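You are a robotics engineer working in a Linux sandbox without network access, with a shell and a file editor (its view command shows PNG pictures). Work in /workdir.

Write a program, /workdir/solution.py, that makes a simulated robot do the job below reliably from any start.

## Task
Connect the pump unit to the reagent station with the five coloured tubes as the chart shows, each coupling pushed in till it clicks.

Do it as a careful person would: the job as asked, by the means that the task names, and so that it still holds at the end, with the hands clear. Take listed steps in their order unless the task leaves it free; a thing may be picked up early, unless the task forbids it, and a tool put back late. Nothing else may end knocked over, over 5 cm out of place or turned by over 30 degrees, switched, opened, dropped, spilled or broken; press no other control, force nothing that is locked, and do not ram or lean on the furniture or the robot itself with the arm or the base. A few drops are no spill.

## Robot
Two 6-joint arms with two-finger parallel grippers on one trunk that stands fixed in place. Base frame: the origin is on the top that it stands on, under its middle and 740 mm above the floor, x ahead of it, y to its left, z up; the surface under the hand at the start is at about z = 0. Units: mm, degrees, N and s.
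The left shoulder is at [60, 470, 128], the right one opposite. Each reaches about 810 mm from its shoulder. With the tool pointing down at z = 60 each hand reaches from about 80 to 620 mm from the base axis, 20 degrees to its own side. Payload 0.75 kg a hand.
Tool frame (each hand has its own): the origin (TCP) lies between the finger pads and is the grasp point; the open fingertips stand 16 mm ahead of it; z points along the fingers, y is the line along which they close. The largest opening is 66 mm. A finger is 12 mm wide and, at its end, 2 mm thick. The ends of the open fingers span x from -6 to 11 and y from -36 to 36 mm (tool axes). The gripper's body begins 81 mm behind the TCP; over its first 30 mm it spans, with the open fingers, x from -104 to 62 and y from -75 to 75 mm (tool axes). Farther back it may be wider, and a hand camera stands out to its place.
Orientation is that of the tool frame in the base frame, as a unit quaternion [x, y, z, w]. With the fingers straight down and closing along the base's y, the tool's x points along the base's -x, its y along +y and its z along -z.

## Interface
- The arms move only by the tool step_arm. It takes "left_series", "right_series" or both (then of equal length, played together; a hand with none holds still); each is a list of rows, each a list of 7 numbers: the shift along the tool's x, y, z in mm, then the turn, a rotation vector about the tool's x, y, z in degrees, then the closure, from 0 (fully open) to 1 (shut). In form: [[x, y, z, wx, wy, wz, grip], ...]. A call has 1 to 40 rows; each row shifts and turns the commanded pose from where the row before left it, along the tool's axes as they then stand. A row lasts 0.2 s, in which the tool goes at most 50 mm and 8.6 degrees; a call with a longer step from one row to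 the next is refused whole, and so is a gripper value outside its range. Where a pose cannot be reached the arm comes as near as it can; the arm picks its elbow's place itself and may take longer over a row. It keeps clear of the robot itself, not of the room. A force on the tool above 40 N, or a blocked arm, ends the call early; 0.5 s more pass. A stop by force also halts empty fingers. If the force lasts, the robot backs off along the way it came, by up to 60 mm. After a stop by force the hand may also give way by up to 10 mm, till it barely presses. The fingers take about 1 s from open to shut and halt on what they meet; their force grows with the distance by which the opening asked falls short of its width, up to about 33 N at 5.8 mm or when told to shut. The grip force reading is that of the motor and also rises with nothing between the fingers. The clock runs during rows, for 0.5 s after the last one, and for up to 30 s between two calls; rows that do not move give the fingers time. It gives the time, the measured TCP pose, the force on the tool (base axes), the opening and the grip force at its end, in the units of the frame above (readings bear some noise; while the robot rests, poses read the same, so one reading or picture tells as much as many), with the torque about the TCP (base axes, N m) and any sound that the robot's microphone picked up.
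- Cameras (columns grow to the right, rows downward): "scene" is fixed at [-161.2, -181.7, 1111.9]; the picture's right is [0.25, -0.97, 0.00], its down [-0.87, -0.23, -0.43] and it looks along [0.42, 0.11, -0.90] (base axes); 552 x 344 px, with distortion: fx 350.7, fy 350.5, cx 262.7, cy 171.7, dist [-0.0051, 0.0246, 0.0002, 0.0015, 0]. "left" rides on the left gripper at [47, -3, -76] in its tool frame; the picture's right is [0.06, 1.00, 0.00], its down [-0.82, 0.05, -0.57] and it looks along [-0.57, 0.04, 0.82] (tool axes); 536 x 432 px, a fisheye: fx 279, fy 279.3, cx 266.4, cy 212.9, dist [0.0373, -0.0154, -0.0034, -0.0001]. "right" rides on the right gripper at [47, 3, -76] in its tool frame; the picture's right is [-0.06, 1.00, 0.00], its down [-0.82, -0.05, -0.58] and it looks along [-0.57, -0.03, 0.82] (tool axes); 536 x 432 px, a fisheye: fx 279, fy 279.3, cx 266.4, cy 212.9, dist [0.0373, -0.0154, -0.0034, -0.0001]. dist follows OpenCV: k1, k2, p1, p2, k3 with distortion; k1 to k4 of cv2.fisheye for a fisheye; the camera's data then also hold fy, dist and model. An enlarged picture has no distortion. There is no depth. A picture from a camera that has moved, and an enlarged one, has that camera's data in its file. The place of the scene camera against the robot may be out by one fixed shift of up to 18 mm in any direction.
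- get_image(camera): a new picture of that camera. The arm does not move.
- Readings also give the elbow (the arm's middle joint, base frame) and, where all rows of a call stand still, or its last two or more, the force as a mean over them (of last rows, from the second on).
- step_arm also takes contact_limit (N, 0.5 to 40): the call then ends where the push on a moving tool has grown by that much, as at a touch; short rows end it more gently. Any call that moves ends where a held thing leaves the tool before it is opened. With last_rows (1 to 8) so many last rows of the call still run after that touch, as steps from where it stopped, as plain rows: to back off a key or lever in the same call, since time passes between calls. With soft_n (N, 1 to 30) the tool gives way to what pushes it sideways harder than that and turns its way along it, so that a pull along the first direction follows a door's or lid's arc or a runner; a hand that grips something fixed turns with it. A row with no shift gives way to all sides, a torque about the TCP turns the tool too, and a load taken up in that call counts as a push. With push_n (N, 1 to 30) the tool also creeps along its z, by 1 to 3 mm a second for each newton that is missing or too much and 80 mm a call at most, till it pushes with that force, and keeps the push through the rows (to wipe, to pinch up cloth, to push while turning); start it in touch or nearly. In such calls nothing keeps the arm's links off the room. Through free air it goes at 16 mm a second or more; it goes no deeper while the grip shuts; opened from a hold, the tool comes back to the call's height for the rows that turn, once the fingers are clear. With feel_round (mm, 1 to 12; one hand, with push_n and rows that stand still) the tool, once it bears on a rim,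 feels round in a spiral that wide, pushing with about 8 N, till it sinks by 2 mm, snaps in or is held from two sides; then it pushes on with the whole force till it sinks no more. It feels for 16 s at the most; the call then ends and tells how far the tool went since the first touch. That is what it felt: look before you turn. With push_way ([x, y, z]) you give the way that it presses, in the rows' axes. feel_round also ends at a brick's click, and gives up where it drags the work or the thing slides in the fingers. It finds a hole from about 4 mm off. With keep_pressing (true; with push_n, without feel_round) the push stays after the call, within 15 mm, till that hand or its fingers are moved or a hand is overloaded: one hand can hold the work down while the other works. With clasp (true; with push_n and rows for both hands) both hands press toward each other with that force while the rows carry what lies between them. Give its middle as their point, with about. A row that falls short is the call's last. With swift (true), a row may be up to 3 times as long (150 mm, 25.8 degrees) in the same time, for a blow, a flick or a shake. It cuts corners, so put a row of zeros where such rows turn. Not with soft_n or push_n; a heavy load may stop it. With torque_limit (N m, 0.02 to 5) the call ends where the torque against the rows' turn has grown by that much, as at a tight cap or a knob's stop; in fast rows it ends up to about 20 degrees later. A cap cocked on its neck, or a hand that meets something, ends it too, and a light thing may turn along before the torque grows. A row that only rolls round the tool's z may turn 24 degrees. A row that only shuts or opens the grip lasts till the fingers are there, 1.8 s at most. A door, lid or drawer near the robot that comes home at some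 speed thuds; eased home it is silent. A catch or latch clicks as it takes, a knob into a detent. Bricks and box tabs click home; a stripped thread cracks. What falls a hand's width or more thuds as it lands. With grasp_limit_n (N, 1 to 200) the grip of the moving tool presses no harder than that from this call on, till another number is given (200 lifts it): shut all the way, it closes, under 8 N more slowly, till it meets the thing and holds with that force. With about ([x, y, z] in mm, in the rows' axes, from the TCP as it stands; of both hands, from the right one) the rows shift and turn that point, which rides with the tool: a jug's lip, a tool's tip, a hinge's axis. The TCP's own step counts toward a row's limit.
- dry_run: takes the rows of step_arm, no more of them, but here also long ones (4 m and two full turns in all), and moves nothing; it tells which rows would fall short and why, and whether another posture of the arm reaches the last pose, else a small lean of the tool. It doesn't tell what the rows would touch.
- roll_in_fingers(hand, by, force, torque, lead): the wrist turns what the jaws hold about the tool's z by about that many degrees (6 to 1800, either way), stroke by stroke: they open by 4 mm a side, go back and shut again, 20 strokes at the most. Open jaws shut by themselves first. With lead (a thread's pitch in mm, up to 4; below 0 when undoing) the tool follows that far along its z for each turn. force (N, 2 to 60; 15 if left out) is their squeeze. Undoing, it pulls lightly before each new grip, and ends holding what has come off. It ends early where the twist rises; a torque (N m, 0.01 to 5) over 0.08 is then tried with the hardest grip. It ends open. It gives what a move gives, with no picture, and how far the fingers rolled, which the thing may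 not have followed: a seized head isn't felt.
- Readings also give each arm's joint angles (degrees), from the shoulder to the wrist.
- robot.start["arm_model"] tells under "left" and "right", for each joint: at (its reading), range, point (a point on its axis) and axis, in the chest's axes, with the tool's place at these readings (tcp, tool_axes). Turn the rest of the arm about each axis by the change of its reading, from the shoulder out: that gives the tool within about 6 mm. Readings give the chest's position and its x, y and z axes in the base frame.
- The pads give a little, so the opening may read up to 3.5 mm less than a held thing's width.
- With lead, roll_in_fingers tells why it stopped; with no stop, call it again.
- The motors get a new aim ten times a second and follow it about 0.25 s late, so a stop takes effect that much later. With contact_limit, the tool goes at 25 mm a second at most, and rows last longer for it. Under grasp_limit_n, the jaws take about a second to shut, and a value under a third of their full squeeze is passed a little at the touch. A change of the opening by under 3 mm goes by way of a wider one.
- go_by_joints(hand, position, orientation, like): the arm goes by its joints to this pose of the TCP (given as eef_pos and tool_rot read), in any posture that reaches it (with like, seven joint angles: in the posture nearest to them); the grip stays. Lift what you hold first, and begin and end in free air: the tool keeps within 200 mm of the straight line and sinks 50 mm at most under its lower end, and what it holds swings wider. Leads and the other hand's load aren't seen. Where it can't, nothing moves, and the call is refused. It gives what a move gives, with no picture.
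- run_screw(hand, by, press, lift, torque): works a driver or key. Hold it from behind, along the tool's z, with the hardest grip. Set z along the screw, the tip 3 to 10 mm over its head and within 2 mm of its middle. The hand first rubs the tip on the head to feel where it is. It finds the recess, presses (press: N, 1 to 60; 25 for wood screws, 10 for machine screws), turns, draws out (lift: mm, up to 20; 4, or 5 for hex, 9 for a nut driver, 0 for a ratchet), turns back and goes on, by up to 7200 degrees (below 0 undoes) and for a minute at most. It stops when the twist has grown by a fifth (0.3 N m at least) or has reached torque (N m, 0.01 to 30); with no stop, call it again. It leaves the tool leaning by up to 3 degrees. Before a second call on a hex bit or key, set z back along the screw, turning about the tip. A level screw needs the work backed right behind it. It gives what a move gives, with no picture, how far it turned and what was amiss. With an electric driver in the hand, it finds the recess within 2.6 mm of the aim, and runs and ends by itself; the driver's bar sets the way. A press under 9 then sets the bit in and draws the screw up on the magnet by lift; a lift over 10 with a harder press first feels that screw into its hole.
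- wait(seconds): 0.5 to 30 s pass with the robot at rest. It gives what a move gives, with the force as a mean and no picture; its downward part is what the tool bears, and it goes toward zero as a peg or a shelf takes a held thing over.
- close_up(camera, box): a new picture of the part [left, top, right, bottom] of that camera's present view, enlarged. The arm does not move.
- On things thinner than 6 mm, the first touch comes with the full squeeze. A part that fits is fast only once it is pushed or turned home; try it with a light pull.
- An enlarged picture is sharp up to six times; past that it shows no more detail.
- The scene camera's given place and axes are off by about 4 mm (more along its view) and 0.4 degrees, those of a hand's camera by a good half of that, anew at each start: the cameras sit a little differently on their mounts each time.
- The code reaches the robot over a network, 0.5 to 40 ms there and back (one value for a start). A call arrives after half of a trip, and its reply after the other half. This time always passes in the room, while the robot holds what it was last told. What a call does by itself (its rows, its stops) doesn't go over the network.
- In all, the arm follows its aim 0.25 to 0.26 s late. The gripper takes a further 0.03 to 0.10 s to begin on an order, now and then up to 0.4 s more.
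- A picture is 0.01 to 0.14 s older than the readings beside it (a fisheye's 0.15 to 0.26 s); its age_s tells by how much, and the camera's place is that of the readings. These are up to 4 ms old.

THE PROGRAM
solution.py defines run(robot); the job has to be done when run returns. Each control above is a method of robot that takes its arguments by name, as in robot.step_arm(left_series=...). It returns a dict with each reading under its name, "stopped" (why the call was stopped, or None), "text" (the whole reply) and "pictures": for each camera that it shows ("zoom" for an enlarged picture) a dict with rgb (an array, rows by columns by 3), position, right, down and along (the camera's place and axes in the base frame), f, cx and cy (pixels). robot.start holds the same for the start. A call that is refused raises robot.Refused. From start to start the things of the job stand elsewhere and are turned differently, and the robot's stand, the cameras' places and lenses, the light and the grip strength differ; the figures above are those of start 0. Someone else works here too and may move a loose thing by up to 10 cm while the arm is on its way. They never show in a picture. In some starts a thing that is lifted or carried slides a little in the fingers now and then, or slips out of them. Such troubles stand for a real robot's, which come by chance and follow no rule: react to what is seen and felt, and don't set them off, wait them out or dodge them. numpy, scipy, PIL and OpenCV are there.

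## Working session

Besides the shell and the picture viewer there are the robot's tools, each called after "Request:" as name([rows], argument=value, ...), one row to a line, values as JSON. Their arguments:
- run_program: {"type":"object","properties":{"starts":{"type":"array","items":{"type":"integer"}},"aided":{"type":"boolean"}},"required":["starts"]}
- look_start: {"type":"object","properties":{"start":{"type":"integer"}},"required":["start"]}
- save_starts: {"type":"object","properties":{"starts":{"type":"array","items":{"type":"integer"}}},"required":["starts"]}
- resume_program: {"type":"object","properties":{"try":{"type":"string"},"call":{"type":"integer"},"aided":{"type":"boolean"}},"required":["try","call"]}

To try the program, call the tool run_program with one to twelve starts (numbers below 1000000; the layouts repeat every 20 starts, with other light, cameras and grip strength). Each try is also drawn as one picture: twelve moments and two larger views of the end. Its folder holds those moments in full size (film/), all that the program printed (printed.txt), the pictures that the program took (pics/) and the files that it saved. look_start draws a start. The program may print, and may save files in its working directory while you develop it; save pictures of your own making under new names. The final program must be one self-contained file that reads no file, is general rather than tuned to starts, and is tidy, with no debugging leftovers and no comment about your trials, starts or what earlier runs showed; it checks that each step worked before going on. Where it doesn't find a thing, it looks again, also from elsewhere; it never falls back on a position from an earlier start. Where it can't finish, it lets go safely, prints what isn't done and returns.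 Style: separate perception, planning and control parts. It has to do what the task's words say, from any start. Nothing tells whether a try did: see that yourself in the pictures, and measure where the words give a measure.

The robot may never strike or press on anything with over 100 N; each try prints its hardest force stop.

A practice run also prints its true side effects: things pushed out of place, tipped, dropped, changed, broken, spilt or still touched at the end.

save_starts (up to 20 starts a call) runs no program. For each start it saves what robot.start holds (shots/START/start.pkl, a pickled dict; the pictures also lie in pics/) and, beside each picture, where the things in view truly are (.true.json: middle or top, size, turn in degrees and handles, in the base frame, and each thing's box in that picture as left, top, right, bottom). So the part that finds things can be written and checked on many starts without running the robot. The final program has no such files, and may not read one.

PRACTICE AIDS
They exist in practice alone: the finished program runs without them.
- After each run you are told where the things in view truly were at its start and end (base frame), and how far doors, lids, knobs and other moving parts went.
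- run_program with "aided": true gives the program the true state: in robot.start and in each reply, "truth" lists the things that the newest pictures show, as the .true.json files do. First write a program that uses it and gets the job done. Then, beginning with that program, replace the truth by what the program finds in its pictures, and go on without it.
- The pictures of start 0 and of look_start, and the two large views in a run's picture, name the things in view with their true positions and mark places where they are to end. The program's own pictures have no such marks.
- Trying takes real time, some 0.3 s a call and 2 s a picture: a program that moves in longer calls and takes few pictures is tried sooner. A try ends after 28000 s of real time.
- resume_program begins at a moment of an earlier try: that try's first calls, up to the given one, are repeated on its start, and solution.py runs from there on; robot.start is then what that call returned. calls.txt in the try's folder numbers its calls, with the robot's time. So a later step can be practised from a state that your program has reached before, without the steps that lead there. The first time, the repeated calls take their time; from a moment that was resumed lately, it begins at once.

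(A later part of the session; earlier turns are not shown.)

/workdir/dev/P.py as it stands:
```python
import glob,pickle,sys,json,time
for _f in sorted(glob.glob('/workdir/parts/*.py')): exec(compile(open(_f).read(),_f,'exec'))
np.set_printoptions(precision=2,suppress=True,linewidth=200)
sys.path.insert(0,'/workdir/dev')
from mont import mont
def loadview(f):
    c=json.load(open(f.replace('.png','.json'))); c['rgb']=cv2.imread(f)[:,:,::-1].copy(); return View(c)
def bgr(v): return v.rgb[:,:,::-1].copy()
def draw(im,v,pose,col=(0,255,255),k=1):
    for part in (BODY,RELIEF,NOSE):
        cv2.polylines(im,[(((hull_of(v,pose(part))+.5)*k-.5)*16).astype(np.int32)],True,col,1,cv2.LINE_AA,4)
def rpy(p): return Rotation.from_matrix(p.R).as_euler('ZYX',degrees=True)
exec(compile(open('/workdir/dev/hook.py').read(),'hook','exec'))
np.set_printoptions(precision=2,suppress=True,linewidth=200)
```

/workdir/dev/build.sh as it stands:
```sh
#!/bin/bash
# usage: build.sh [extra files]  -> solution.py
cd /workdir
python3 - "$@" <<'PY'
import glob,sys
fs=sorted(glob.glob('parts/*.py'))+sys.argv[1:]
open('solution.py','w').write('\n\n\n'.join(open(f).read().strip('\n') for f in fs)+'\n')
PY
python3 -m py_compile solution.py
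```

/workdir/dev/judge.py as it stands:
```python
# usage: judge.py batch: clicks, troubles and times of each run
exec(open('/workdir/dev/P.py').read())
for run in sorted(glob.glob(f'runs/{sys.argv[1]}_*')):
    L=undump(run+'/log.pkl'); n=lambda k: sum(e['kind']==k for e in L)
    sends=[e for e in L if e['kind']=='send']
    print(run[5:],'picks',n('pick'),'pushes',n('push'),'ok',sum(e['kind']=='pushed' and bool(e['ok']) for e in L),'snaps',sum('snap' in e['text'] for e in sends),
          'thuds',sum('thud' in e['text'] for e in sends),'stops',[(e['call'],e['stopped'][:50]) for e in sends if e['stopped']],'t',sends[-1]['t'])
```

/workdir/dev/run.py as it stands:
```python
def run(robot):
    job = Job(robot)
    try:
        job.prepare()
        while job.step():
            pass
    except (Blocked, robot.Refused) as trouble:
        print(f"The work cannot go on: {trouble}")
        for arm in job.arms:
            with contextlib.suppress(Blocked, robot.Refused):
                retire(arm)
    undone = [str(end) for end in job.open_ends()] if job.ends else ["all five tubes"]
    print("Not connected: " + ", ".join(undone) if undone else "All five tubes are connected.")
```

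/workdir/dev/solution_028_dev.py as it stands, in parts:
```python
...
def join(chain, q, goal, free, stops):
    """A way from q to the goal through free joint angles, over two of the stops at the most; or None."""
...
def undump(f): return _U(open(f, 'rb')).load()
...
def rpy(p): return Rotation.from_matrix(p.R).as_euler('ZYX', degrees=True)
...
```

Request:
run_program(starts=[140,145,147,151,157,148,141,143,149,150,153,155])

```text
start 140: the program ran to its end; ended at 738 s after 462 calls; force stops 0; side effects: none; picture: runs/028_start140/film.png
truly, at the start (base frame, mm): blue tube middle [233.0, -37.0, 4.0]; blue coupling middle [172.0, 240.0, 8.0], turned -78.0 degrees; blue coupling middle [272.0, -320.0, 8.0], turned -178.0 degrees; green tube middle [236.0, 158.0, 5.0]; green coupling middle [173.0, 439.0, 8.0], turned -76.0 degrees; green coupling middle [298.0, -123.0, 8.0], turned -77.0 degrees; red tube middle [280.0, 75.0, 3.0]; red coupling middle [295.0, 363.0, 8.0], turned 17.0 degrees; red coupling middle [270.0, -212.0, 8.0], turned 11.0 degrees; yellow tube middle [95.0, 64.0, 3.0]; yellow coupling middle [89.0, 352.0, 8.0], turned -63.0 degrees; yellow coupling middle [102.0, -224.0, 8.0], turned -106.0 degrees; black tube middle [208.0, 77.0, 3.0]; black coupling middle [269.0, 358.0, 8.0], turned 51.0 degrees; black coupling middle [154.0, -205.0, 8.0], turned -77.0 degrees
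truly, at the end (base frame, mm): blue tube middle [185.0, 45.0, 33.0]; blue coupling middle [298.0, 210.0, 60.0], turned -90.0 degrees; blue coupling middle [298.0, -2.0, 60.0], turned 57.0 degrees; green tube middle [193.0, 135.0, 35.0]; green coupling middle [298.0, 318.0, 60.0], turned 68.0 degrees; green coupling middle [298.0, -56.0, 60.0], turned -120.0 degrees; red tube middle [156.0, 6.0, 26.0]; red coupling middle [298.0, 102.0, 60.0], turned 45.0 degrees; red coupling middle [298.0, -110.0, 60.0], turned -113.0 degrees; yellow tube middle [195.0, 50.0, 46.0]; yellow coupling middle [297.0, 264.0, 60.0], turned 162.0 degrees; yellow coupling middle [298.0, -164.0, 60.0], turned 114.0 degrees; black tube middle [184.0, -23.0, 27.0]; black coupling middle [298.0, 156.0, 60.0], turned 64.0 degrees; black coupling middle [298.0, -218.0, 60.0], turned -100.0 degrees
open: []

start 145: the program ran to its end; ended at 661 s after 497 calls; force stops 0; side effects: none; picture: runs/028_start145/film.png
truly, at the start (base frame, mm): blue tube middle [318.0, 64.0, 3.0]; blue coupling middle [325.0, 352.0, 8.0], turned -91.0 degrees; blue coupling middle [311.0, -224.0, 8.0], turned -99.0 degrees; green tube middle [156.0, 71.0, 3.0]; green coupling middle [99.0, 352.0, 8.0], turned -83.0 degrees; green coupling middle [232.0, -205.0, 8.0], turned 4.0 degrees; red tube middle [360.0, -36.0, 4.0]; red coupling middle [337.0, 251.0, 8.0], turned 77.0 degrees; red coupling middle [400.0, -321.0, 9.0], turned -79.0 degrees; yellow tube middle [195.0, -50.0, 4.0]; yellow coupling middle [180.0, 235.0, 8.0], turned -178.0 degrees; yellow coupling middle [176.0, -336.0, 8.0], turned 119.0 degrees; black tube middle [383.0, -144.0, 3.0]; black coupling middle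 [388.0, 143.0, 8.0], turned -76.0 degrees; black coupling middle [353.0, -430.0, 8.0], turned -40.0 degrees
truly, at the end (base frame, mm): blue tube middle [257.0, -4.0, 27.0]; blue coupling middle [398.0, 110.0, 60.0], turned -55.0 degrees; blue coupling middle [398.0, -102.0, 60.0], turned -134.0 degrees; green tube middle [288.0, 16.0, 28.0]; green coupling middle [398.0, 218.0, 60.0], turned -92.0 degrees; green coupling middle [398.0, -156.0, 60.0], turned -133.0 degrees; red tube middle [271.0, -61.0, 28.0]; red coupling middle [398.0, 2.0, 60.0], turned -27.0 degrees; red coupling middle [397.0, -210.0, 60.0], turned 127.0 degrees; yellow tube middle [298.0, -50.0, 44.0]; yellow coupling middle [398.0, 164.0, 60.0], turned -66.0 degrees; yellow coupling middle [398.0, -264.0, 60.0], turned -150.0 degrees; black tube middle [295.0, -140.0, 27.0]; black coupling middle [398.0, 56.0, 60.0], turned 64.0 degrees; black coupling middle [398.0, -318.0, 60.0], turned 174.0 degrees
Trouble with the black coupling for the station: stopped in row 3 (right hand): the held thing left the tool; the commanded pose is now the measured one
open: []

start 147: the program ran to its end; ended at 624 s after 479 calls; force stops 0; side effects: none; picture: runs/028_start147/film.png
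truly, at the start (base frame, mm): blue tube middle [241.0, 41.0, 3.0]; blue coupling middle [212.0, 327.0, 8.0], turned -84.0 degrees; blue coupling middle [270.0, -246.0, 8.0], turned -92.0 degrees; green tube middle [162.0, 22.0, 3.0]; green coupling middle [161.0, 310.0, 8.0], turned -62.0 degrees; green coupling middle [162.0, -266.0, 8.0], turned -69.0 degrees; red tube middle [307.0, 17.0, 7.0]; red coupling middle [323.0, 303.0, 8.0], turned 172.0 degrees; red coupling middle [346.0, -267.0, 8.0], turned 10.0 degrees; yellow tube middle [77.0, 24.0, 3.0]; yellow coupling middle [101.0, 311.0, 8.0], turned -69.0 degrees; yellow coupling middle [53.0, -263.0, 8.0], turned -112.0 degrees; black tube middle [323.0, -59.0, 3.0]; black coupling middle [342.0, 227.0, 8.0], turned 33.0 degrees; black coupling middle [317.0, -345.0, 8.0], turned -121.0 degrees
truly, at the end (base frame, mm): blue tube middle [207.0, -2.0, 25.0]; blue coupling middle [348.0, 110.0, 60.0], turned -85.0 degrees; blue coupling middle [348.0, -102.0, 60.0], turned 143.0 degrees; green tube middle [231.0, 30.0, 34.0]; green coupling middle [348.0, 218.0, 60.0], turned -30.0 degrees; green coupling middle [348.0, -156.0, 60.0], turned 105.0 degrees; red tube middle [226.0, -61.0, 28.0]; red coupling middle [348.0, 2.0, 60.0], turned 89.0 degrees; red coupling middle [348.0, -210.0, 60.0], turned 101.0 degrees; yellow tube middle [247.0, -46.0, 46.0]; yellow coupling middle [348.0, 164.0, 60.0], turned -76.0 degrees; yellow coupling middle [348.0, -264.0, 60.0], turned 72.0 degrees; black tube middle [242.0, -121.0, 29.0]; black coupling middle [348.0, 56.0, 60.0], turned -72.0 degrees; black coupling middle [348.0, -318.0, 60.0], turned -115.0 degrees
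Trouble with the red coupling for the station: stopped in row 3 (right hand): the held thing left the tool; the commanded pose is now the measured one
Trouble with the yellow coupling for the station: stopped in row 5 (right hand): the held thing left the tool; the commanded pose is now the measured one
open: []

start 151: the program ran to its end; ended at 715 s after 486 calls; force stops 0; side effects: none; picture: runs/028_start151/film.png
truly, at the start (base frame, mm): blue tube middle [290.0, -81.0, 3.0]; blue coupling middle [251.0, 204.0, 8.0], turned -84.0 degrees; blue coupling middle [330.0, -366.0, 8.0], turned -94.0 degrees; green tube middle [197.0, -102.0, 3.0]; green coupling middle [158.0, 183.0, 8.0], turned -30.0 degrees; green coupling middle [239.0, -386.0, 8.0], turned -90.0 degrees; red tube middle [315.0, 2.0, 3.0]; red coupling middle [298.0, 289.0, 8.0], turned -42.0 degrees; red coupling middle [332.0, -286.0, 8.0], turned -43.0 degrees; yellow tube middle [107.0, 51.0, 3.0]; yellow coupling middle [140.0, 337.0, 8.0], turned -71.0 degrees; yellow coupling middle [74.0, -235.0, 8.0], turned -114.0 degrees; black tube middle [222.0, 47.0, 3.0]; black coupling middle [223.0, 335.0, 8.0], turned 30.0 degrees; black coupling middle [226.0, -241.0, 8.0], turned 101.0 degrees
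truly, at the end (base frame, mm): blue tube middle [226.0, 7.0, 29.0]; blue coupling middle [348.0, 160.0, 60.0], turned -45.0 degrees; blue coupling middle [348.0, -52.0, 60.0], turned -163.0 degrees; green tube middle [241.0, 70.0, 38.0]; green coupling middle [348.0, 268.0, 60.0], turned 29.0 degrees; green coupling middle [348.0, -106.0, 60.0], turned 158.0 degrees; red tube middle [207.0, -54.0, 25.0]; red coupling middle [348.0, 52.0, 60.0], turned -3.0 degrees; red coupling middle [348.0, -160.0, 60.0], turned -151.0 degrees; yellow tube middle [246.0, 3.0, 40.0]; yellow coupling middle [348.0, 214.0, 60.0], turned -23.0 degrees; yellow coupling middle [348.0, -214.0, 60.0], turned -98.0 degrees; black tube middle [236.0, -71.0, 27.0]; black coupling middle [348.0, 106.0, 60.0], turned -82.0 degrees; black coupling middle [348.0, -268.0, 60.0], turned -130.0 degrees
Trouble with the green coupling for the station: stopped in row 5 (right hand): the held thing left the tool; the commanded pose is now the measured one
open: []

start 157: the program ran to its end; ended at 776 s after 592 calls; force stops 0; side effects: none; picture: runs/028_start157/film.png
truly, at the start (base frame, mm): blue tube middle [204.0, 33.0, 3.0]; blue coupling middle [160.0, 318.0, 8.0], turned -81.0 degrees; blue coupling middle [248.0, -252.0, 8.0], turned -89.0 degrees; green tube middle [171.0, -120.0, 3.0]; green coupling middle [154.0, 167.0, 8.0], turned -58.0 degrees; green coupling middle [189.0, -408.0, 8.0], turned -66.0 degrees; red tube middle [297.0, -99.0, 3.0]; red coupling middle [285.0, 188.0, 8.0], turned 11.0 degrees; red coupling middle [323.0, -384.0, 8.0], turned 151.0 degrees; yellow tube middle [113.0, 3.0, 3.0]; yellow coupling middle [82.0, 290.0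, 8.0], turned -58.0 degrees; yellow coupling middle [145.0, -283.0, 8.0], turned -100.0 degrees; black tube middle [331.0, 14.0, 3.0]; black coupling middle [339.0, 302.0, 8.0], turned 42.0 degrees; black coupling middle [337.0, -273.0, 8.0], turned 116.0 degrees
truly, at the end (base frame, mm): blue tube middle [208.0, 9.0, 26.0]; blue coupling middle [348.0, 110.0, 60.0], turned -17.0 degrees; blue coupling middle [348.0, -102.0, 60.0], turned -127.0 degrees; green tube middle [258.0, 36.0, 46.0]; green coupling middle [347.0, 218.0, 60.0], turned -95.0 degrees; green coupling middle [348.0, -156.0, 60.0], turned 132.0 degrees; red tube middle [228.0, -52.0, 29.0]; red coupling middle [348.0, 2.0, 60.0], turned -33.0 degrees; red coupling middle [348.0, -210.0, 60.0], turned 118.0 degrees; yellow tube middle [247.0, -52.0, 41.0]; yellow coupling middle [348.0, 164.0, 60.0], turned -89.0 degrees; yellow coupling middle [348.0, -264.0, 60.0], turned -111.0 degrees; black tube middle [230.0, -134.0, 29.0]; black coupling middle [348.0, 56.0, 60.0], turned -64.0 degrees; black coupling middle [347.0, -318.0, 60.0], turned 116.0 degrees
Trouble with the yellow coupling for the pump: it is no longer where the fingers are coming down
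Trouble with the yellow coupling for the pump: three grasps have not got it into its port
open: []

start 148: the program ran to its end; ended at 675 s after 515 calls; force stops 0; side effects: none; picture: runs/028_start148/film.png
truly, at the start (base frame, mm): blue tube middle [254.0, -49.0, 3.0]; blue coupling middle [249.0, 239.0, 8.0], turned -89.0 degrees; blue coupling middle [259.0, -337.0, 8.0], turned -97.0 degrees; green tube middle [179.0, -62.0, 3.0]; green coupling middle [182.0, 226.0, 8.0], turned -62.0 degrees; green coupling middle [175.0, -350.0, 8.0], turned -70.0 degrees; red tube middle [325.0, -97.0, 3.0]; red coupling middle [337.0, 190.0, 8.0], turned -48.0 degrees; red coupling middle [313.0, -385.0, 8.0], turned -49.0 degrees; yellow tube middle [106.0, 78.0, 3.0]; yellow coupling middle [158.0, 362.0, 8.0], turned -74.0 degrees; yellow coupling middle [55.0, -205.0, 8.0], turned -117.0 degrees; black tube middle [215.0, -50.0, 3.0]; black coupling middle [215.0, 238.0, 8.0], turned -66.0 degrees; black coupling middle [215.0, -338.0, 8.0], turned -72.0 degrees
truly, at the end (base frame, mm): blue tube middle [208.0, -4.0, 25.0]; blue coupling middle [348.0, 110.0, 60.0], turned -29.0 degrees; blue coupling middle [348.0, -102.0, 60.0], turned -122.0 degrees; green tube middle [230.0, 30.0, 35.0]; green coupling middle [348.0, 218.0, 60.0], turned -46.0 degrees; green coupling middle [348.0, -156.0, 60.0], turned -49.0 degrees; red tube middle [207.0, -112.0, 26.0]; red coupling middle [348.0, 2.0, 60.0], turned -72.0 degrees; red coupling middle [348.0, -210.0, 60.0], turned 123.0 degrees; yellow tube middle [248.0, -50.0, 43.0]; yellow coupling middle [348.0, 164.0, 60.0], turned -73.0 degrees; yellow coupling middle [348.0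, -264.0, 60.0], turned 82.0 degrees; black tube middle [231.0, -136.0, 37.0]; black coupling middle [348.0, 56.0, 60.0], turned 57.0 degrees; black coupling middle [348.0, -318.0, 60.0], turned 124.0 degrees
Trouble with the black coupling for the station: stopped in row 5 (right hand): the held thing left the tool; the commanded pose is now the measured one
Trouble with the green coupling for the station: it is not to be seen where it lay
open: []

start 141: the program ran to its end; ended at 533 s after 414 calls; force stops 0; side effects: none; picture: runs/028_start141/film.png
truly, at the start (base frame, mm): blue tube middle [365.0, 83.0, 3.0]; blue coupling middle [410.0, 367.0, 8.0], turned 66.0 degrees; blue coupling middle [309.0, -200.0, 8.0], turned 84.0 degrees; green tube middle [277.0, -31.0, 3.0]; green coupling middle [273.0, 257.0, 8.0], turned -61.0 degrees; green coupling middle [282.0, -319.0, 8.0], turned -69.0 degrees; red tube middle [417.0, 67.0, 3.0]; red coupling middle [460.0, 351.0, 8.0], turned -54.0 degrees; red coupling middle [373.0, -218.0, 8.0], turned -55.0 degrees; yellow tube middle [186.0, 119.0, 3.0]; yellow coupling middle [190.0, 407.0, 8.0], turned -65.0 degrees; yellow coupling middle [182.0, -169.0, 8.0], turned -108.0 degrees; black tube middle [343.0, -16.0, 4.0]; black coupling middle [371.0, 270.0, 8.0], turned 43.0 degrees; black coupling middle [331.0, -304.0, 8.0], turned 1.0 degrees
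truly, at the end (base frame, mm): blue tube middle [308.0, 50.0, 25.0]; blue coupling middle [448.0, 160.0, 60.0], turned 64.0 degrees; blue coupling middle [448.0, -52.0, 60.0], turned 122.0 degrees; green tube middle [331.0, 80.0, 35.0]; green coupling middle [448.0, 268.0, 60.0], turned 162.0 degrees; green coupling middle [448.0, -106.0, 60.0], turned 113.0 degrees; red tube middle [307.0, -59.0, 26.0]; red coupling middle [448.0, 52.0, 60.0], turned -74.0 degrees; red coupling middle [447.0, -160.0, 60.0], turned -80.0 degrees; yellow tube middle [348.0, -1.0, 43.0]; yellow coupling middle [448.0, 214.0, 60.0], turned -121.0 degrees; yellow coupling middle [448.0, -214.0, 60.0], turned 86.0 degrees; black tube middle [334.0, -82.0, 26.0]; black coupling middle [448.0, 106.0, 60.0], turned -86.0 degrees; black coupling middle [448.0, -268.0, 60.0], turned -117.0 degrees
open: []

start 143: the program ran to its end; ended at 593 s after 448 calls; force stops 0; side effects: none; picture: runs/028_start143/film.png
truly, at the start (base frame, mm): blue tube middle [389.0, 86.0, 3.0]; blue coupling middle [364.0, 373.0, 8.0], turned -77.0 degrees; blue coupling middle [435.0, -196.0, 8.0], turned 109.0 degrees; green tube middle [277.0, 24.0, 3.0]; green coupling middle [279.0, 313.0, 8.0], turned -62.0 degrees; green coupling middle [274.0, -263.0, 8.0], turned -70.0 degrees; red tube middle [427.0, -68.0, 4.0]; red coupling middle [445.0, 217.0, 8.0], turned -147.0 degrees; red coupling middle [385.0, -352.0, 8.0], turned 36.0 degrees; yellow tube middle [233.0, -79.0, 3.0]; yellow coupling middle [231.0, 210.0, 8.0], turned -64.0 degrees; yellow coupling middle [235.0, -366.0, 8.0], turned -107.0 degrees; black tube middle [309.0, -26.0, 3.0]; black coupling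 middle [311.0, 262.0, 8.0], turned -62.0 degrees; black coupling middle [308.0, -314.0, 8.0], turned -70.0 degrees
truly, at the end (base frame, mm): blue tube middle [314.0, 44.0, 23.0]; blue coupling middle [448.0, 160.0, 60.0], turned -79.0 degrees; blue coupling middle [448.0, -52.0, 60.0], turned -100.0 degrees; green tube middle [334.0, 73.0, 31.0]; green coupling middle [448.0, 268.0, 60.0], turned 150.0 degrees; green coupling middle [448.0, -106.0, 60.0], turned -79.0 degrees; red tube middle [322.0, -7.0, 29.0]; red coupling middle [448.0, 52.0, 60.0], turned -51.0 degrees; red coupling middle [448.0, -160.0, 60.0], turned -97.0 degrees; yellow tube middle [348.0, -1.0, 41.0]; yellow coupling middle [448.0, 214.0, 60.0], turned 120.0 degrees; yellow coupling middle [448.0, -214.0, 60.0], turned -86.0 degrees; black tube middle [330.0, -82.0, 35.0]; black coupling middle [448.0, 106.0, 60.0], turned -100.0 degrees; black coupling middle [447.0, -268.0, 60.0], turned -111.0 degrees
Trouble with the black coupling for the pump: stopped in row 5 (left hand): the held thing left the tool; the commanded pose is now the measured one
open: []

start 149: the program ran to its end; ended at 699 s after 442 calls; force stops 0; side effects: none; picture: runs/028_start149/film.png
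truly, at the start (base frame, mm): blue tube middle [268.0, 58.0, 5.0]; blue coupling middle [296.0, 344.0, 8.0], turned -6.0 degrees; blue coupling middle [190.0, -216.0, 8.0], turned 155.0 degrees; green tube middle [218.0, -135.0, 4.0]; green coupling middle [229.0, 152.0, 8.0], turned 29.0 degrees; green coupling middle [229.0, -422.0, 8.0], turned -87.0 degrees; red tube middle [208.0, 64.0, 4.0]; red coupling middle [157.0, 347.0, 8.0], turned 134.0 degrees; red coupling middle [265.0, -218.0, 9.0], turned -75.0 degrees; yellow tube middle [70.0, -12.0, 3.0]; yellow coupling middle [114.0, 271.0, 8.0], turned 69.0 degrees; yellow coupling middle [33.0, -297.0, 8.0], turned -34.0 degrees; black tube middle [92.0, 60.0, 4.0]; black coupling middle [13.0, 336.0, 8.0], turned -47.0 degrees; black coupling middle [146.0, -222.0, 8.0], turned -56.0 degrees
truly, at the end (base frame, mm): blue tube middle [188.0, 47.0, 28.0]; blue coupling middle [298.0, 110.0, 60.0], turned -90.0 degrees; blue coupling middle [298.0, -102.0, 60.0], turned -109.0 degrees; green tube middle [189.0, 8.0, 23.0]; green coupling middle [297.0, 217.0, 60.0], turned -80.0 degrees; green coupling middle [298.0, -156.0, 60.0], turned 138.0 degrees; red tube middle [173.0, -64.0, 20.0]; red coupling middle [298.0, 2.0, 60.0], turned 46.0 degrees; red coupling middle [297.0, -210.0, 60.0], turned 106.0 degrees; yellow tube middle [197.0, -56.0, 36.0]; yellow coupling middle [298.0, 164.0, 60.0], turned -59.0 degrees; yellow coupling middle [298.0, -264.0, 60.0], turned 132.0 degrees; black tube middle [187.0, -139.0, 30.0]; black coupling middle [298.0, 56.0, 60.0], turned -142.0 degrees; black coupling middle [298.0, -318.0, 60.0], turned 109.0 degrees
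Trouble with the black coupling for the pump: it is not to be seen where it lay
open: []

start 150: the program ran to its end; ended at 528 s after 392 calls; force stops 0; side effects: none; picture: runs/028_start150/film.png
truly, at the start (base frame, mm): blue tube middle [263.0, 102.0, 4.0]; blue coupling middle [217.0, 386.0, 8.0], turned 144.0 degrees; blue coupling middle [312.0, -181.0, 8.0], turned 16.0 degrees; green tube middle [266.0, 86.0, 3.0]; green coupling middle [294.0, 373.0, 8.0], turned 30.0 degrees; green coupling middle [231.0, -199.0, 8.0], turned -101.0 degrees; red tube middle [350.0, -38.0, 5.0]; red coupling middle [373.0, 248.0, 9.0], turned -100.0 degrees; red coupling middle [338.0, -325.0, 8.0], turned -54.0 degrees; yellow tube middle [231.0, -86.0, 3.0]; yellow coupling middle [177.0, 197.0, 8.0], turned 79.0 degrees; yellow coupling middle [284.0, -369.0, 8.0], turned -57.0 degrees; black tube middle [361.0, 44.0, 4.0]; black coupling middle [359.0, 332.0, 8.0], turned -101.0 degrees; black coupling middle [360.0, -243.0, 8.0], turned -167.0 degrees
truly, at the end (base frame, mm): blue tube middle [268.0, 81.0, 25.0]; blue coupling middle [398.0, 161.0, 60.0], turned 102.0 degrees; blue coupling middle [398.0, -52.0, 60.0], turned -95.0 degrees; green tube middle [281.0, 77.0, 28.0]; green coupling middle [397.0, 268.0, 60.0], turned -30.0 degrees; green coupling middle [398.0, -106.0, 60.0], turned -73.0 degrees; red tube middle [272.0, -76.0, 26.0]; red coupling middle [398.0, 52.0, 60.0], turned -32.0 degrees; red coupling middle [398.0, -160.0, 60.0], turned -84.0 degrees; yellow tube middle [298.0, -1.0, 44.0]; yellow coupling middle [398.0, 214.0, 60.0], turned -118.0 degrees; yellow coupling middle [398.0, -214.0,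 60.0], turned -93.0 degrees; black tube middle [284.0, -79.0, 29.0]; black coupling middle [398.0, 106.0, 60.0], turned -1.0 degrees; black coupling middle [398.0, -268.0, 60.0], turned -111.0 degrees
open: []

start 153: the program ran to its end; ended at 586 s after 441 calls; force stops 0; side effects: none; picture: runs/028_start153/film.png
truly, at the start (base frame, mm): blue tube middle [416.0, -83.0, 3.0]; blue coupling middle [400.0, 204.0, 8.0], turned 95.0 degrees; blue coupling middle [446.0, -370.0, 8.0], turned 105.0 degrees; green tube middle [340.0, -91.0, 3.0]; green coupling middle [328.0, 197.0, 8.0], turned -11.0 degrees; green coupling middle [338.0, -378.0, 8.0], turned -32.0 degrees; red tube middle [374.0, 29.0, 3.0]; red coupling middle [359.0, 317.0, 8.0], turned 27.0 degrees; red coupling middle [386.0, -259.0, 8.0], turned 79.0 degrees; yellow tube middle [206.0, 97.0, 3.0]; yellow coupling middle [218.0, 385.0, 8.0], turned -67.0 degrees; yellow coupling middle [194.0, -191.0, 8.0], turned -109.0 degrees; black tube middle [304.0, 39.0, 3.0]; black coupling middle [288.0, 326.0, 8.0], turned -11.0 degrees; black coupling middle [310.0, -249.0, 8.0], turned 47.0 degrees
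truly, at the end (base frame, mm): blue tube middle [313.0, 33.0, 26.0]; blue coupling middle [448.0, 160.0, 60.0], turned 70.0 degrees; blue coupling middle [447.0, -52.0, 60.0], turned -136.0 degrees; green tube middle [331.0, 77.0, 35.0]; green coupling middle [448.0, 268.0, 60.0], turned 23.0 degrees; green coupling middle [448.0, -106.0, 60.0], turned -123.0 degrees; red tube middle [307.0, -58.0, 26.0]; red coupling middle [448.0, 52.0, 60.0], turned -105.0 degrees; red coupling middle [448.0, -160.0, 60.0], turned 112.0 degrees; yellow tube middle [347.0, 0.0, 43.0]; yellow coupling middle [448.0, 214.0, 60.0], turned 74.0 degrees; yellow coupling middle [447.0, -214.0, 60.0], turned -35.0 degrees; black tube middle [332.0, -88.0, 37.0]; black coupling middle [448.0, 106.0, 60.0], turned 140.0 degrees; black coupling middle [447.0, -268.0, 60.0], turned -156.0 degrees
open: []

start 155: the program ran to its end; ended at 595 s after 452 calls; force stops 0; side effects: none; picture: runs/028_start155/film.png
truly, at the start (base frame, mm): blue tube middle [295.0, 33.0, 3.0]; blue coupling middle [242.0, 316.0, 8.0], turned -83.0 degrees; blue coupling middle [351.0, -249.0, 8.0], turned -22.0 degrees; green tube middle [300.0, -166.0, 4.0]; green coupling middle [346.0, 114.0, 8.0], turned 90.0 degrees; green coupling middle [279.0, -444.0, 8.0], turned -156.0 degrees; red tube middle [404.0, -18.0, 4.0]; red coupling middle [385.0, 269.0, 8.0], turned 11.0 degrees; red coupling middle [418.0, -306.0, 8.0], turned -109.0 degrees; yellow tube middle [224.0, -122.0, 3.0]; yellow coupling middle [211.0, 166.0, 8.0], turned -62.0 degrees; yellow coupling middle [237.0, -410.0, 8.0], turned -102.0 degrees; black tube middle [414.0, -128.0, 3.0]; black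 coupling middle [446.0, 156.0, 8.0], turned -54.0 degrees; black coupling middle [363.0, -411.0, 8.0], turned -124.0 degrees
truly, at the end (base frame, mm): blue tube middle [308.0, -3.0, 25.0]; blue coupling middle [448.0, 110.0, 60.0], turned -73.0 degrees; blue coupling middle [448.0, -102.0, 60.0], turned -136.0 degrees; green tube middle [332.0, 30.0, 33.0]; green coupling middle [448.0, 218.0, 60.0], turned 15.0 degrees; green coupling middle [448.0, -156.0, 60.0], turned -112.0 degrees; red tube middle [327.0, -52.0, 26.0]; red coupling middle [448.0, 2.0, 60.0], turned 77.0 degrees; red coupling middle [448.0, -210.0, 60.0], turned -162.0 degrees; yellow tube middle [348.0, -50.0, 44.0]; yellow coupling middle [448.0, 164.0, 60.0], turned -148.0 degrees; yellow coupling middle [448.0, -264.0, 60.0], turned 105.0 degrees; black tube middle [352.0, -104.0, 36.0]; black coupling middle [448.0, 56.0, 60.0], turned -18.0 degrees; black coupling middle [447.0, -318.0, 60.0], turned -97.0 degrees
open: []
```

```bash
cd /workdir; cp solution.py dev/solution_028_dev.py; dev/build.sh dev/run.py; python3 dev/judge.py 028 | cut -c1-200; cat > dev/t37.py <<'EOF'
# the calls before each loss of a held thing
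exec(open('/workdir/dev/P.py').read())
np.set_printoptions(precision=0,suppress=True,linewidth=250)
for run in sorted(glob.glob(f'runs/{sys.argv[1]}_*')):
    S=[]
    for e in undump(run+'/log.pkl'):
        if e['kind']=='pick': col=e['colour']; S=[]
        if e['kind']=='chosen': g=e['grasp']; p=e['pose']
        if e['kind']=='send':
            S.append(e)
            if 'left the tool' in (e['stopped'] or '') or 'thud' in e['text']:
                print(run[-3:],col,g,p.p,rpy(p),' ; '.join(f"{s['call']} z{s['pose'].p[2]:.0f} w{s['opening']}" for s in S[-5:]),'thud' in e['text'])
EOF
python3 dev/t37.py 028; python3 dev/t35.py 028 | head -12
```

```text
028_start140 picks 15 pushes 11 ok 10 snaps 10 thuds 0 stops [] t 737.9
028_start141 picks 11 pushes 12 ok 10 snaps 10 thuds 0 stops [] t 532.3
028_start143 picks 13 pushes 11 ok 10 snaps 10 thuds 0 stops [(306, 'stopped in row 5 (left hand): the held thing left ')] t 592.6
028_start145 picks 16 pushes 11 ok 10 snaps 10 thuds 0 stops [(178, 'stopped in row 3 (right hand): the held thing left'), (196, 'stopped in row 2 (right hand): the held thing left')] t 660.4
028_start147 picks 16 pushes 10 ok 10 snaps 10 thuds 0 stops [(49, 'stopped in row 3 (right hand): the held thing left'), (431, 'stopped in row 5 (right hand): the held thing left')] t 623.2
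028_start148 picks 16 pushes 13 ok 10 snaps 10 thuds 0 stops [(297, 'stopped in row 5 (right hand): the held thing left')] t 674.2
028_start149 picks 15 pushes 10 ok 10 snaps 10 thuds 0 stops [] t 698.8
028_start150 picks 12 pushes 10 ok 10 snaps 10 thuds 0 stops [] t 527.0
028_start151 picks 16 pushes 12 ok 10 snaps 10 thuds 0 stops [(298, 'stopped in row 5 (right hand): the held thing left')] t 714.3
028_start153 picks 12 pushes 12 ok 10 snaps 10 thuds 0 stops [] t 585.6
028_start155 picks 13 pushes 11 ok 10 snaps 10 thuds 0 stops [] t 595.0
028_start157 picks 20 pushes 11 ok 10 snaps 10 thuds 0 stops [] t 775.5
143 black (30, 10, 0, 25, -1) [270. 206.   6.] [77. -2. -0.] 302 z24 w25.0 ; 303 z24 w25.0 ; 304 z24 w25.1 ; 305 z23 w15.6 ; 306 z79 w0.0 False
145 black (30, 20, 0, 25, -1) [ 368. -424.    4.] [-85.  -3.  -0.] 174 z23 w25.3 ; 175 z23 w25.2 ; 176 z23 w25.4 ; 177 z23 w19.3 ; 178 z37 w10.4 False
145 blue (38, 0, 0, 25, -1) [ 309. -221.    9.] [-89.   0.  -0.] 191 z44 w25.3 ; 193 z42 w25.5 ; 194 z41 w25.5 ; 195 z31 w25.6 ; 196 z30 w26.5 False
147 red (15, 20, 0, 15, -21) [ 344. -269.    7.] [-80.  -1.   1.] 45 z28 w16.6 ; 46 z28 w16.4 ; 47 z28 w16.1 ; 48 z28 w10.7 ; 49 z41 w0.0 False
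147 yellow (38, 0, 0, 25, -1) [ 229. -272.   10.] [-50.  -1.   0.] 425 z78 w24.9 ; 427 z41 w24.9 ; 429 z23 w24.9 ; 430 z23 w15.2 ; 431 z79 w0.0 False
148 black (38, 0, 0, 25, -1) [ 155. -345.    4.] [-72.  -2.   1.] 292 z36 w24.9 ; 294 z37 w24.9 ; 295 z21 w24.9 ; 296 z21 w15.5 ; 297 z76 w0.3 False
151 green (38, 0, 0, 25, -1) [ 235. -385.    8.] [-77.  -1.   1.] 292 z78 w24.8 ; 294 z40 w24.8 ; 296 z22 w24.8 ; 297 z21 w15.4 ; 298 z78 w0.0 False
0 5 110 wide 4 missed 0
5 10 16 wide 0 missed 0
10 15 11 wide 1 missed 0
15 20 7 wide 6 missed 0
20 25 17 wide 16 missed 0
25 30 2 wide 2 missed 0
30 46 0 wide 0 missed 0Traceback (most recent call last):
  File "/workdir/dev/t35.py", line 18, in <module>
    a=np.array([r['at'] for r in B if r['g'][3]==o and r['g'][1]==0]); print(o,len(a),'tip in coupling frame',np.percentile(a,[0,5,50,95,100],axis=0).T)
                                                                                                              ~~~~~~~~~~~~~^^^^^^^^^^^^^^^^^^^^^^^^^^
    return _quantile_unchecked(
        a, q, axis, out, overwrite_input, method, keepdims, weights)
    return _ureduce(a,
                    func=_quantile_ureduce_func,
    ...<5 lines>...
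                    overwrite_input=overwrite_input,
                    method=method)
    r = func(a, **kwargs)
    result = _quantile(arr,
                       quantiles=q,
    ...<2 lines>...
                       out=out,
                       weights=wgt)
    slices_having_nans = np.isnan(arr[-1, ...])
                                  ~~~^^^^^^^^^
IndexError: index -1 is out of bounds for axis 0 with size 0
```

```bash
cd /workdir; ls; wc -l parts/* solution.py; cat dev/build.sh; cat dev/run.py; diff -r parts dev/parts_028 && echo same
```

```text
__pycache__
dev
parts
pics
runs
shots
solution.py
start0
v
    10 parts/00_head.py
   124 parts/10_geometry.py
    52 parts/15_kinematics.py
   131 parts/18_outlines.py
   182 parts/20_coupling.py
    35 parts/25_fingers.py
    71 parts/30_ports.py
    63 parts/35_chart.py
   126 parts/40_calibration.py
    77 parts/50_room.py
   101 parts/52_routes.py
   135 parts/54_grasps.py
   172 parts/60_arm.py
   111 parts/70_survey.py
   276 parts/80_handling.py
   178 parts/90_job.py
  1888 solution.py
  3732 total
#!/bin/bash
# usage: build.sh [extra files]  -> solution.py
cd /workdir
python3 - "$@" <<'PY'
import glob,sys
fs=sorted(glob.glob('parts/*.py'))+sys.argv[1:]
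open('solution.py','w').write('\n\n\n'.join(open(f).read().strip('\n') for f in fs)+'\n')
PY
python3 -m py_compile solution.py
def run(robot):
    job = Job(robot)
    try:
        job.prepare()
        while job.step():
            pass
    except (Blocked, robot.Refused) as trouble:
        print(f"The work cannot go on: {trouble}")
        for arm in job.arms:
            with contextlib.suppress(Blocked, robot.Refused):
                retire(arm)
    undone = [str(end) for end in job.open_ends()] if job.ends else ["all five tubes"]
    print("Not connected: " + ", ".join(undone) if undone else "All five tubes are connected.")
same
```

```bash
cd /workdir; cat parts/80_handling.py
```

```text
# ---------------------------------------------------------------- skills: handling a coupling

SHALLOWEST_HOLD = 3.5
CARRY_HEIGHTS = (70, 125)
GENTLE_STOP = 25.0
LIGHT_GRIP = 10.0
ENTERED, SEATED = 4.5, 14.0
LOOK_GAP, LOOK_DROP = 30.0, 7.0
PUSHES = (5.0, 10.0, 15.0, 20.0, 25.0, 30.0)
CENTRING = 1.5
TEST_PULL, LAST_PUSH = 7.0, 18.0
AIMS = [(0, 0, 0), (0, 0, 0), (0, 0, -1), (0, 0, 1), (0, 1, 0), (0, -1, 0)]
PORT_LOOKS = [((-70, 0, 70), 25), ((-95, 0, 70), 0), ((-70, 35, 70), 25), ((-70, -35, 70), 25)]
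SIGHT_LINE = np.array([1.0, 0.0, -0.4])
NOSE_POINT = np.array([NOSE_TIP, 0.0, 0.0])
COUPLING_POINTS = box_points(COUPLING_LOW, COUPLING_HIGH)


class Lost(Exception):
    """A coupling is not where it was expected, or not in the hand as it should be."""


class Unseen(Lost):
    """A loose coupling does not show where it was expected."""


def in_plain_view(room, view):
    return lambda places: on_open_table(places) & ~room.hides(places, view.pose.p)


def loose_in_view(arm, colour):
    view = arm.look()
    return [fit.pose for fit in CouplingFinder(view, colour).find(in_plain_view(arm.room, view), LOOSE_SPREAD)]


def loose_near(arm, colour, guess):
    """A close look at a loose coupling: its pose, None if it is not there, or the guess if the fingers hide that place."""
    view = arm.look(guess.p, 110)
    finder = CouplingFinder(view, colour)
    seen = finder.near(guess, in_plain_view(arm.room, view))
    return guess if seen is None and finder.in_sight(guess) < 0.5 else seen


def spot_coupling(arm, colour, guess):
    """Where the hand's camera sees a loose coupling: at the guessed pose, or else anywhere round it."""
    seen = loose_near(arm, colour, guess)
    if seen is not None and seen is not guess:
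        return seen
    near = [pose for pose in loose_in_view(arm, colour) if np.linalg.norm(pose.p - guess.p) < 160]
    if not near:
        raise Unseen("it is not to be seen where it lay")
    return min(near, key=lambda pose: np.linalg.norm(pose.p - guess.p))


def search(arm, colour, face, wanted):
    """Look over the table from several places for a loose coupling whose pose is a wanted one. Gives that pose, or None."""
    for x, y, heading, pitch in ((face - 120, 150, 0, 0), (face - 120, 250, 60, -15), (260, 400, 0, -20), (170, 200, 90, 0),
                                 (200, 150, 0, -45), (face - 120, 0, 0, 0), (200, 0, 0, -45)):
        with contextlib.suppress(Blocked):
            arm.travel(own_side(arm, (x, y, 150), heading, pitch), opening=FULL_OPENING)
            for pose in filter(wanted, loose_in_view(arm, colour)):
                return pose
    return None


def differs(a, b, shift, degrees):
    return np.linalg.norm(a.p - b.p) > shift or abs(wrap(a.heading - b.heading)) > degrees


def hover_over(arm, colour, coupling, choose):
    """Bring the open hand over a coupling, and choose the grasp anew for as long as it is not as it was thought to lie.

    Gives the coupling's pose, the grasp, and whether it can be plugged in from that grasp."""
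    for _ in range(4):
        grasp, direct = choose(coupling)
        if grasp is None:
            raise Blocked("there is no way to grasp it")
        arm.travel(grasp.at(coupling, HOVER), opening=grasp.opening)
        planned, coupling = coupling, spot_coupling(arm, colour, coupling)
        if not differs(planned, coupling, 15, 12):
            grasp_now, direct_now = choose(coupling)
            if grasp_now is not None and grasp_now.is_like(grasp) and abs(grasp_now.pitch - grasp.pitch) < 20:
                return coupling, grasp_now, direct_now
            if approach(arm, grasp, coupling, -2.0) is not None and abs(roll_of(coupling) - roll_of(planned)) < 20:
                return coupling, grasp, direct
    raise Lost("it does not keep its place")


def pick_up(arm, colour, grasp, coupling):
    """Come down on a coupling by sight from above it, shut the fingers and lift it. Tells whether it sits squarely in them.

    Only then do they squeeze hard: held by its edges or together with a tube, it would shoot out."""
    arm.move(grasp.at(coupling, 18), speed=90.0, opening=grasp.opening)
    seen = loose_near(arm, colour, coupling)
    if seen is None or differs(coupling, seen, 8, 10):
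        raise Lost("it is no longer where the fingers are coming down")
    shut_on(arm, grasp, seen)
    arm.move(grasp.at(seen, HOVER), speed=80.0)
    square = arm.opening < grasp.most_width
    if square:
        arm.grip(0)
    check_hold(arm, grasp)
    return square


def shut_on(arm, grasp, coupling):
    """Come down as far as the fingers can, and shut them lightly, as a tube might wedge itself under their tips."""
    arm.settle(grasp.at(coupling, 18), 2.0)
    with contextlib.suppress(Blocked):
        arm.move(grasp.at(coupling), speed=25.0, touching=True, contact_limit=GENTLE_STOP)
        arm.settle(grasp.at(coupling), 1.3, 2, touching=True)
    arm.grip(0, LIGHT_GRIP)
    if arm.opening < grasp.least_width:
        raise Lost("the fingers missed it")


def check_hold(arm, grasp):
    if arm.opening < grasp.least_width:
        raise Lost("it slipped out")


def put_down(arm, grasp, spot, anchor):
    arm.travel(grasp.at(spot, HOVER), CARRY_HEIGHTS, grasp.grip.inv()(COUPLING_POINTS), anchor, speed=130.0)
    check_hold(arm, grasp)
    arm.move(grasp.at(spot, 20), speed=100.0)
    with contextlib.suppress(Blocked):
        arm.move(grasp.at(spot, 4), speed=25.0, touching=True, contact_limit=GENTLE_STOP)
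    arm.grip(30)
    arm.move(grasp.at(spot, HOVER), speed=120.0)


def tool_for(port, held, gap):
    """The tool's pose that puts a held coupling's nose on a port's axis, this far before the face."""
    axis = held.R[:, 0]
    across = unit(np.array([0, 1, 0]) - axis * axis[1])
    squared = Pose(np.column_stack([axis, across, np.cross(axis, across)]), held.p)
    return port @ Pose(None, (-NOSE_TIP - gap, 0, 0)) @ squared.inv()


def nose_in(port, arm, held):
    """Where the nose's tip is in the port's frame; its x is the depth to which it has entered."""
    return (port.inv() @ arm.pose @ held)(NOSE_POINT)


def can_push(arm, port, held):
    """Whether a coupling sits deep and straight enough in the fingers, and leaves the hand room, to be pushed home."""
    pitch = np.degrees(np.arcsin(held.R[2, 0]))
    firm = held.inv()(FINGERTIP)[2] < SHALLOWEST_HOLD and abs(pitch - BEST_PITCH) < 16
    return firm and arm.has_room_at(tool_for(port, held, -SEATED), arm.opening, 0.0)


def take_sight(arm, colour, port, held):
    """See the held coupling and its port in one picture, from a little below so that the one does not hide the other.

    Gives the port's pose and the coupling's in the tool; or None if either does not show, or if the hand
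    cannot push the coupling home as it holds it."""
    for drop in (LOOK_DROP, 2 * LOOK_DROP):
        arm.settle(tool_for(port, held, LOOK_GAP).shifted(-UP * drop), 3.0)
        view = arm.look([port.p, (arm.pose @ held).p], 70)
        coupling = CouplingFinder(view, colour).in_fingers(view.tool @ held)
        if coupling is not None:
            held = view.tool.inv() @ coupling
            seen = refit_port(view, port, finger_hulls(view) + [hull_of(view, coupling(part)) for part in (BODY, NOSE)])
            if seen is not None:
                return (seen, held) if can_push(arm, seen, held) else None
    return None


def line_up(arm, port, held):
    """Bring the nose close before the hole, in short steps that make up for the joints' friction."""
    arm.move(tool_for(port, held, 14), speed=60.0)
    for gap in (7.0, 4.0, 3.5, 3.0, 2.5, 2.0):
        arm.move(tool_for(port, held, gap), speed=30.0)
        if gap < 5 and np.linalg.norm(nose_in(port, arm, held)[1:]) < 0.7:
            break


def push_home(arm, port, held):
    """Push the coupling in with a growing force till it clicks, and try it with a light pull.

    The hand is steered back to the line on which the nose has entered, since a cocked coupling jams.
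    Tells whether the coupling is fast, and the depth that the nose reached."""
    inward, clicks = port.R[:, 0], arm.clicks
    with contextlib.suppress(Blocked):
        arm.move(tool_for(port, held, -3), speed=25.0, touching=True)
        track = [nose_in(port, arm, held)]
        for force in PUSHES:
            strayed = track[-1] - track[:2][-1]
            q = arm.chain.inverse(arm.pose.shifted(inward * min(5.0, SEATED - track[-1][0])), arm.q)
            arm.press(arm.q if q is None else q, port.p, port.R @ np.r_[force, -CENTRING * strayed[1:]])
            track.append(nose_in(port, arm, held))
            if arm.clicks > clicks or track[-1][0] < (ENTERED if force > PUSHES[0] else 0.5):
                break
    home, depth = arm.q, nose_in(port, arm, held)[0]
    if arm.clicks == clicks:
        return False, depth
    arm.press(home, port.p, -inward * TEST_PULL)
    holds = nose_in(port, arm, held)[0] > depth - 2
    with contextlib.suppress(Blocked):
        arm.press(home, port.p, inward * LAST_PUSH)
        arm.press(arm.q, port.p, np.zeros(3))
    return holds, depth


def plug_in(arm, colour, grasp, port, anchor):
    """Carry the held coupling to its port and push it in till it clicks. Tells whether it did; the hand keeps hold.

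    Where the nose meets the face tells how far off the distances in the picture are, and the next aim allows for that."""
    held, misjudged = grasp.held(), 0.0
    arrivals = [tool_for(port, held, LOOK_GAP).shifted(UP * up) for up in (20, 10, 0, -LOOK_DROP)]
    arrival = next((pose for pose in arrivals if arm.has_room_at(pose, arm.opening, 2.0)), arrivals[-1])
    try:
        arm.travel(arrival, CARRY_HEIGHTS, held(COUPLING_POINTS), anchor, speed=150.0)
    except Blocked:
        return False
    for aim in AIMS:
        sight = take_sight(arm, colour, port, held)
        check_hold(arm, grasp)
        if sight is None:
            break
        seen, held = sight
        target = seen @ Pose(None, aim + misjudged * SIGHT_LINE)
        line_up(arm, target, held)
        fast, depth = push_home(arm, target, held)
        if fast:
            return True
        if depth < ENTERED:
            misjudged = np.clip(misjudged + 0.6 * (depth - 1), -4, 3)
        arm.move(tool_for(target, held, 10), speed=60.0)
    arm.withdraw([UP * up - port.R[:, 0] * back for back, up in ((10, 25), (0, 15), (0, 5))], 60.0)
    return False


def release(arm, port):
    arm.grip(32)
    arm.withdraw([UP * up - port.R[:, 0] * back for back, up in ((30, 45), (15, 35), (5, 28), (5, 20))])


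def retire(arm):
    """Let go, draw the hand back from wherever it was stopped, and park it."""
    arm.grip(max(32, arm.opening))
    retreats = [(30, 25), (0, 40), (20, 0), (0, 20)]
    for k in range(len(retreats)):
        with contextlib.suppress(Blocked):
            arm.withdraw([UP * up - arm.pose.R[:, 2] * back for back, up in retreats[k:]])
            return park(arm)
    park(arm)


def seat_of(port):
    return port @ Pose(None, (-BODY_HALF[0], 0, 0))


def is_in_port(view, colour, port):
    return CouplingFinder(view, colour).fills(seat_of(port))


def look_at_port(arm, colour, port):
    """Whether the hand's camera shows the coupling in the port from any of several places."""
    for position, pitch in PORT_LOOKS:
        with contextlib.suppress(Blocked):
            arm.travel(port @ hand_pose(position, 0, pitch), opening=FULL_OPENING)
            if is_in_port(arm.look(seat_of(port).p, 70), colour, port):
                return True
    return False


def draw_from_port(arm, port):
    """Grasp a coupling that hangs in its port without being fast, and draw it out. Gives the grasp."""
    coupling, grasp = seat_of(port) @ Pose(None, (-5, 0, 0)), Grasp(BEST_PITCH, 0, False, 34)
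    arm.travel(grasp.at(coupling, 25), opening=grasp.opening)
    shut_on(arm, grasp, coupling)
    arm.grip(0)
    arm.move(arm.pose.shifted(-25 * port.R[:, 0]), speed=25.0, touching=True, contact_limit=GENTLE_STOP)
    check_hold(arm, grasp)
    return grasp
```

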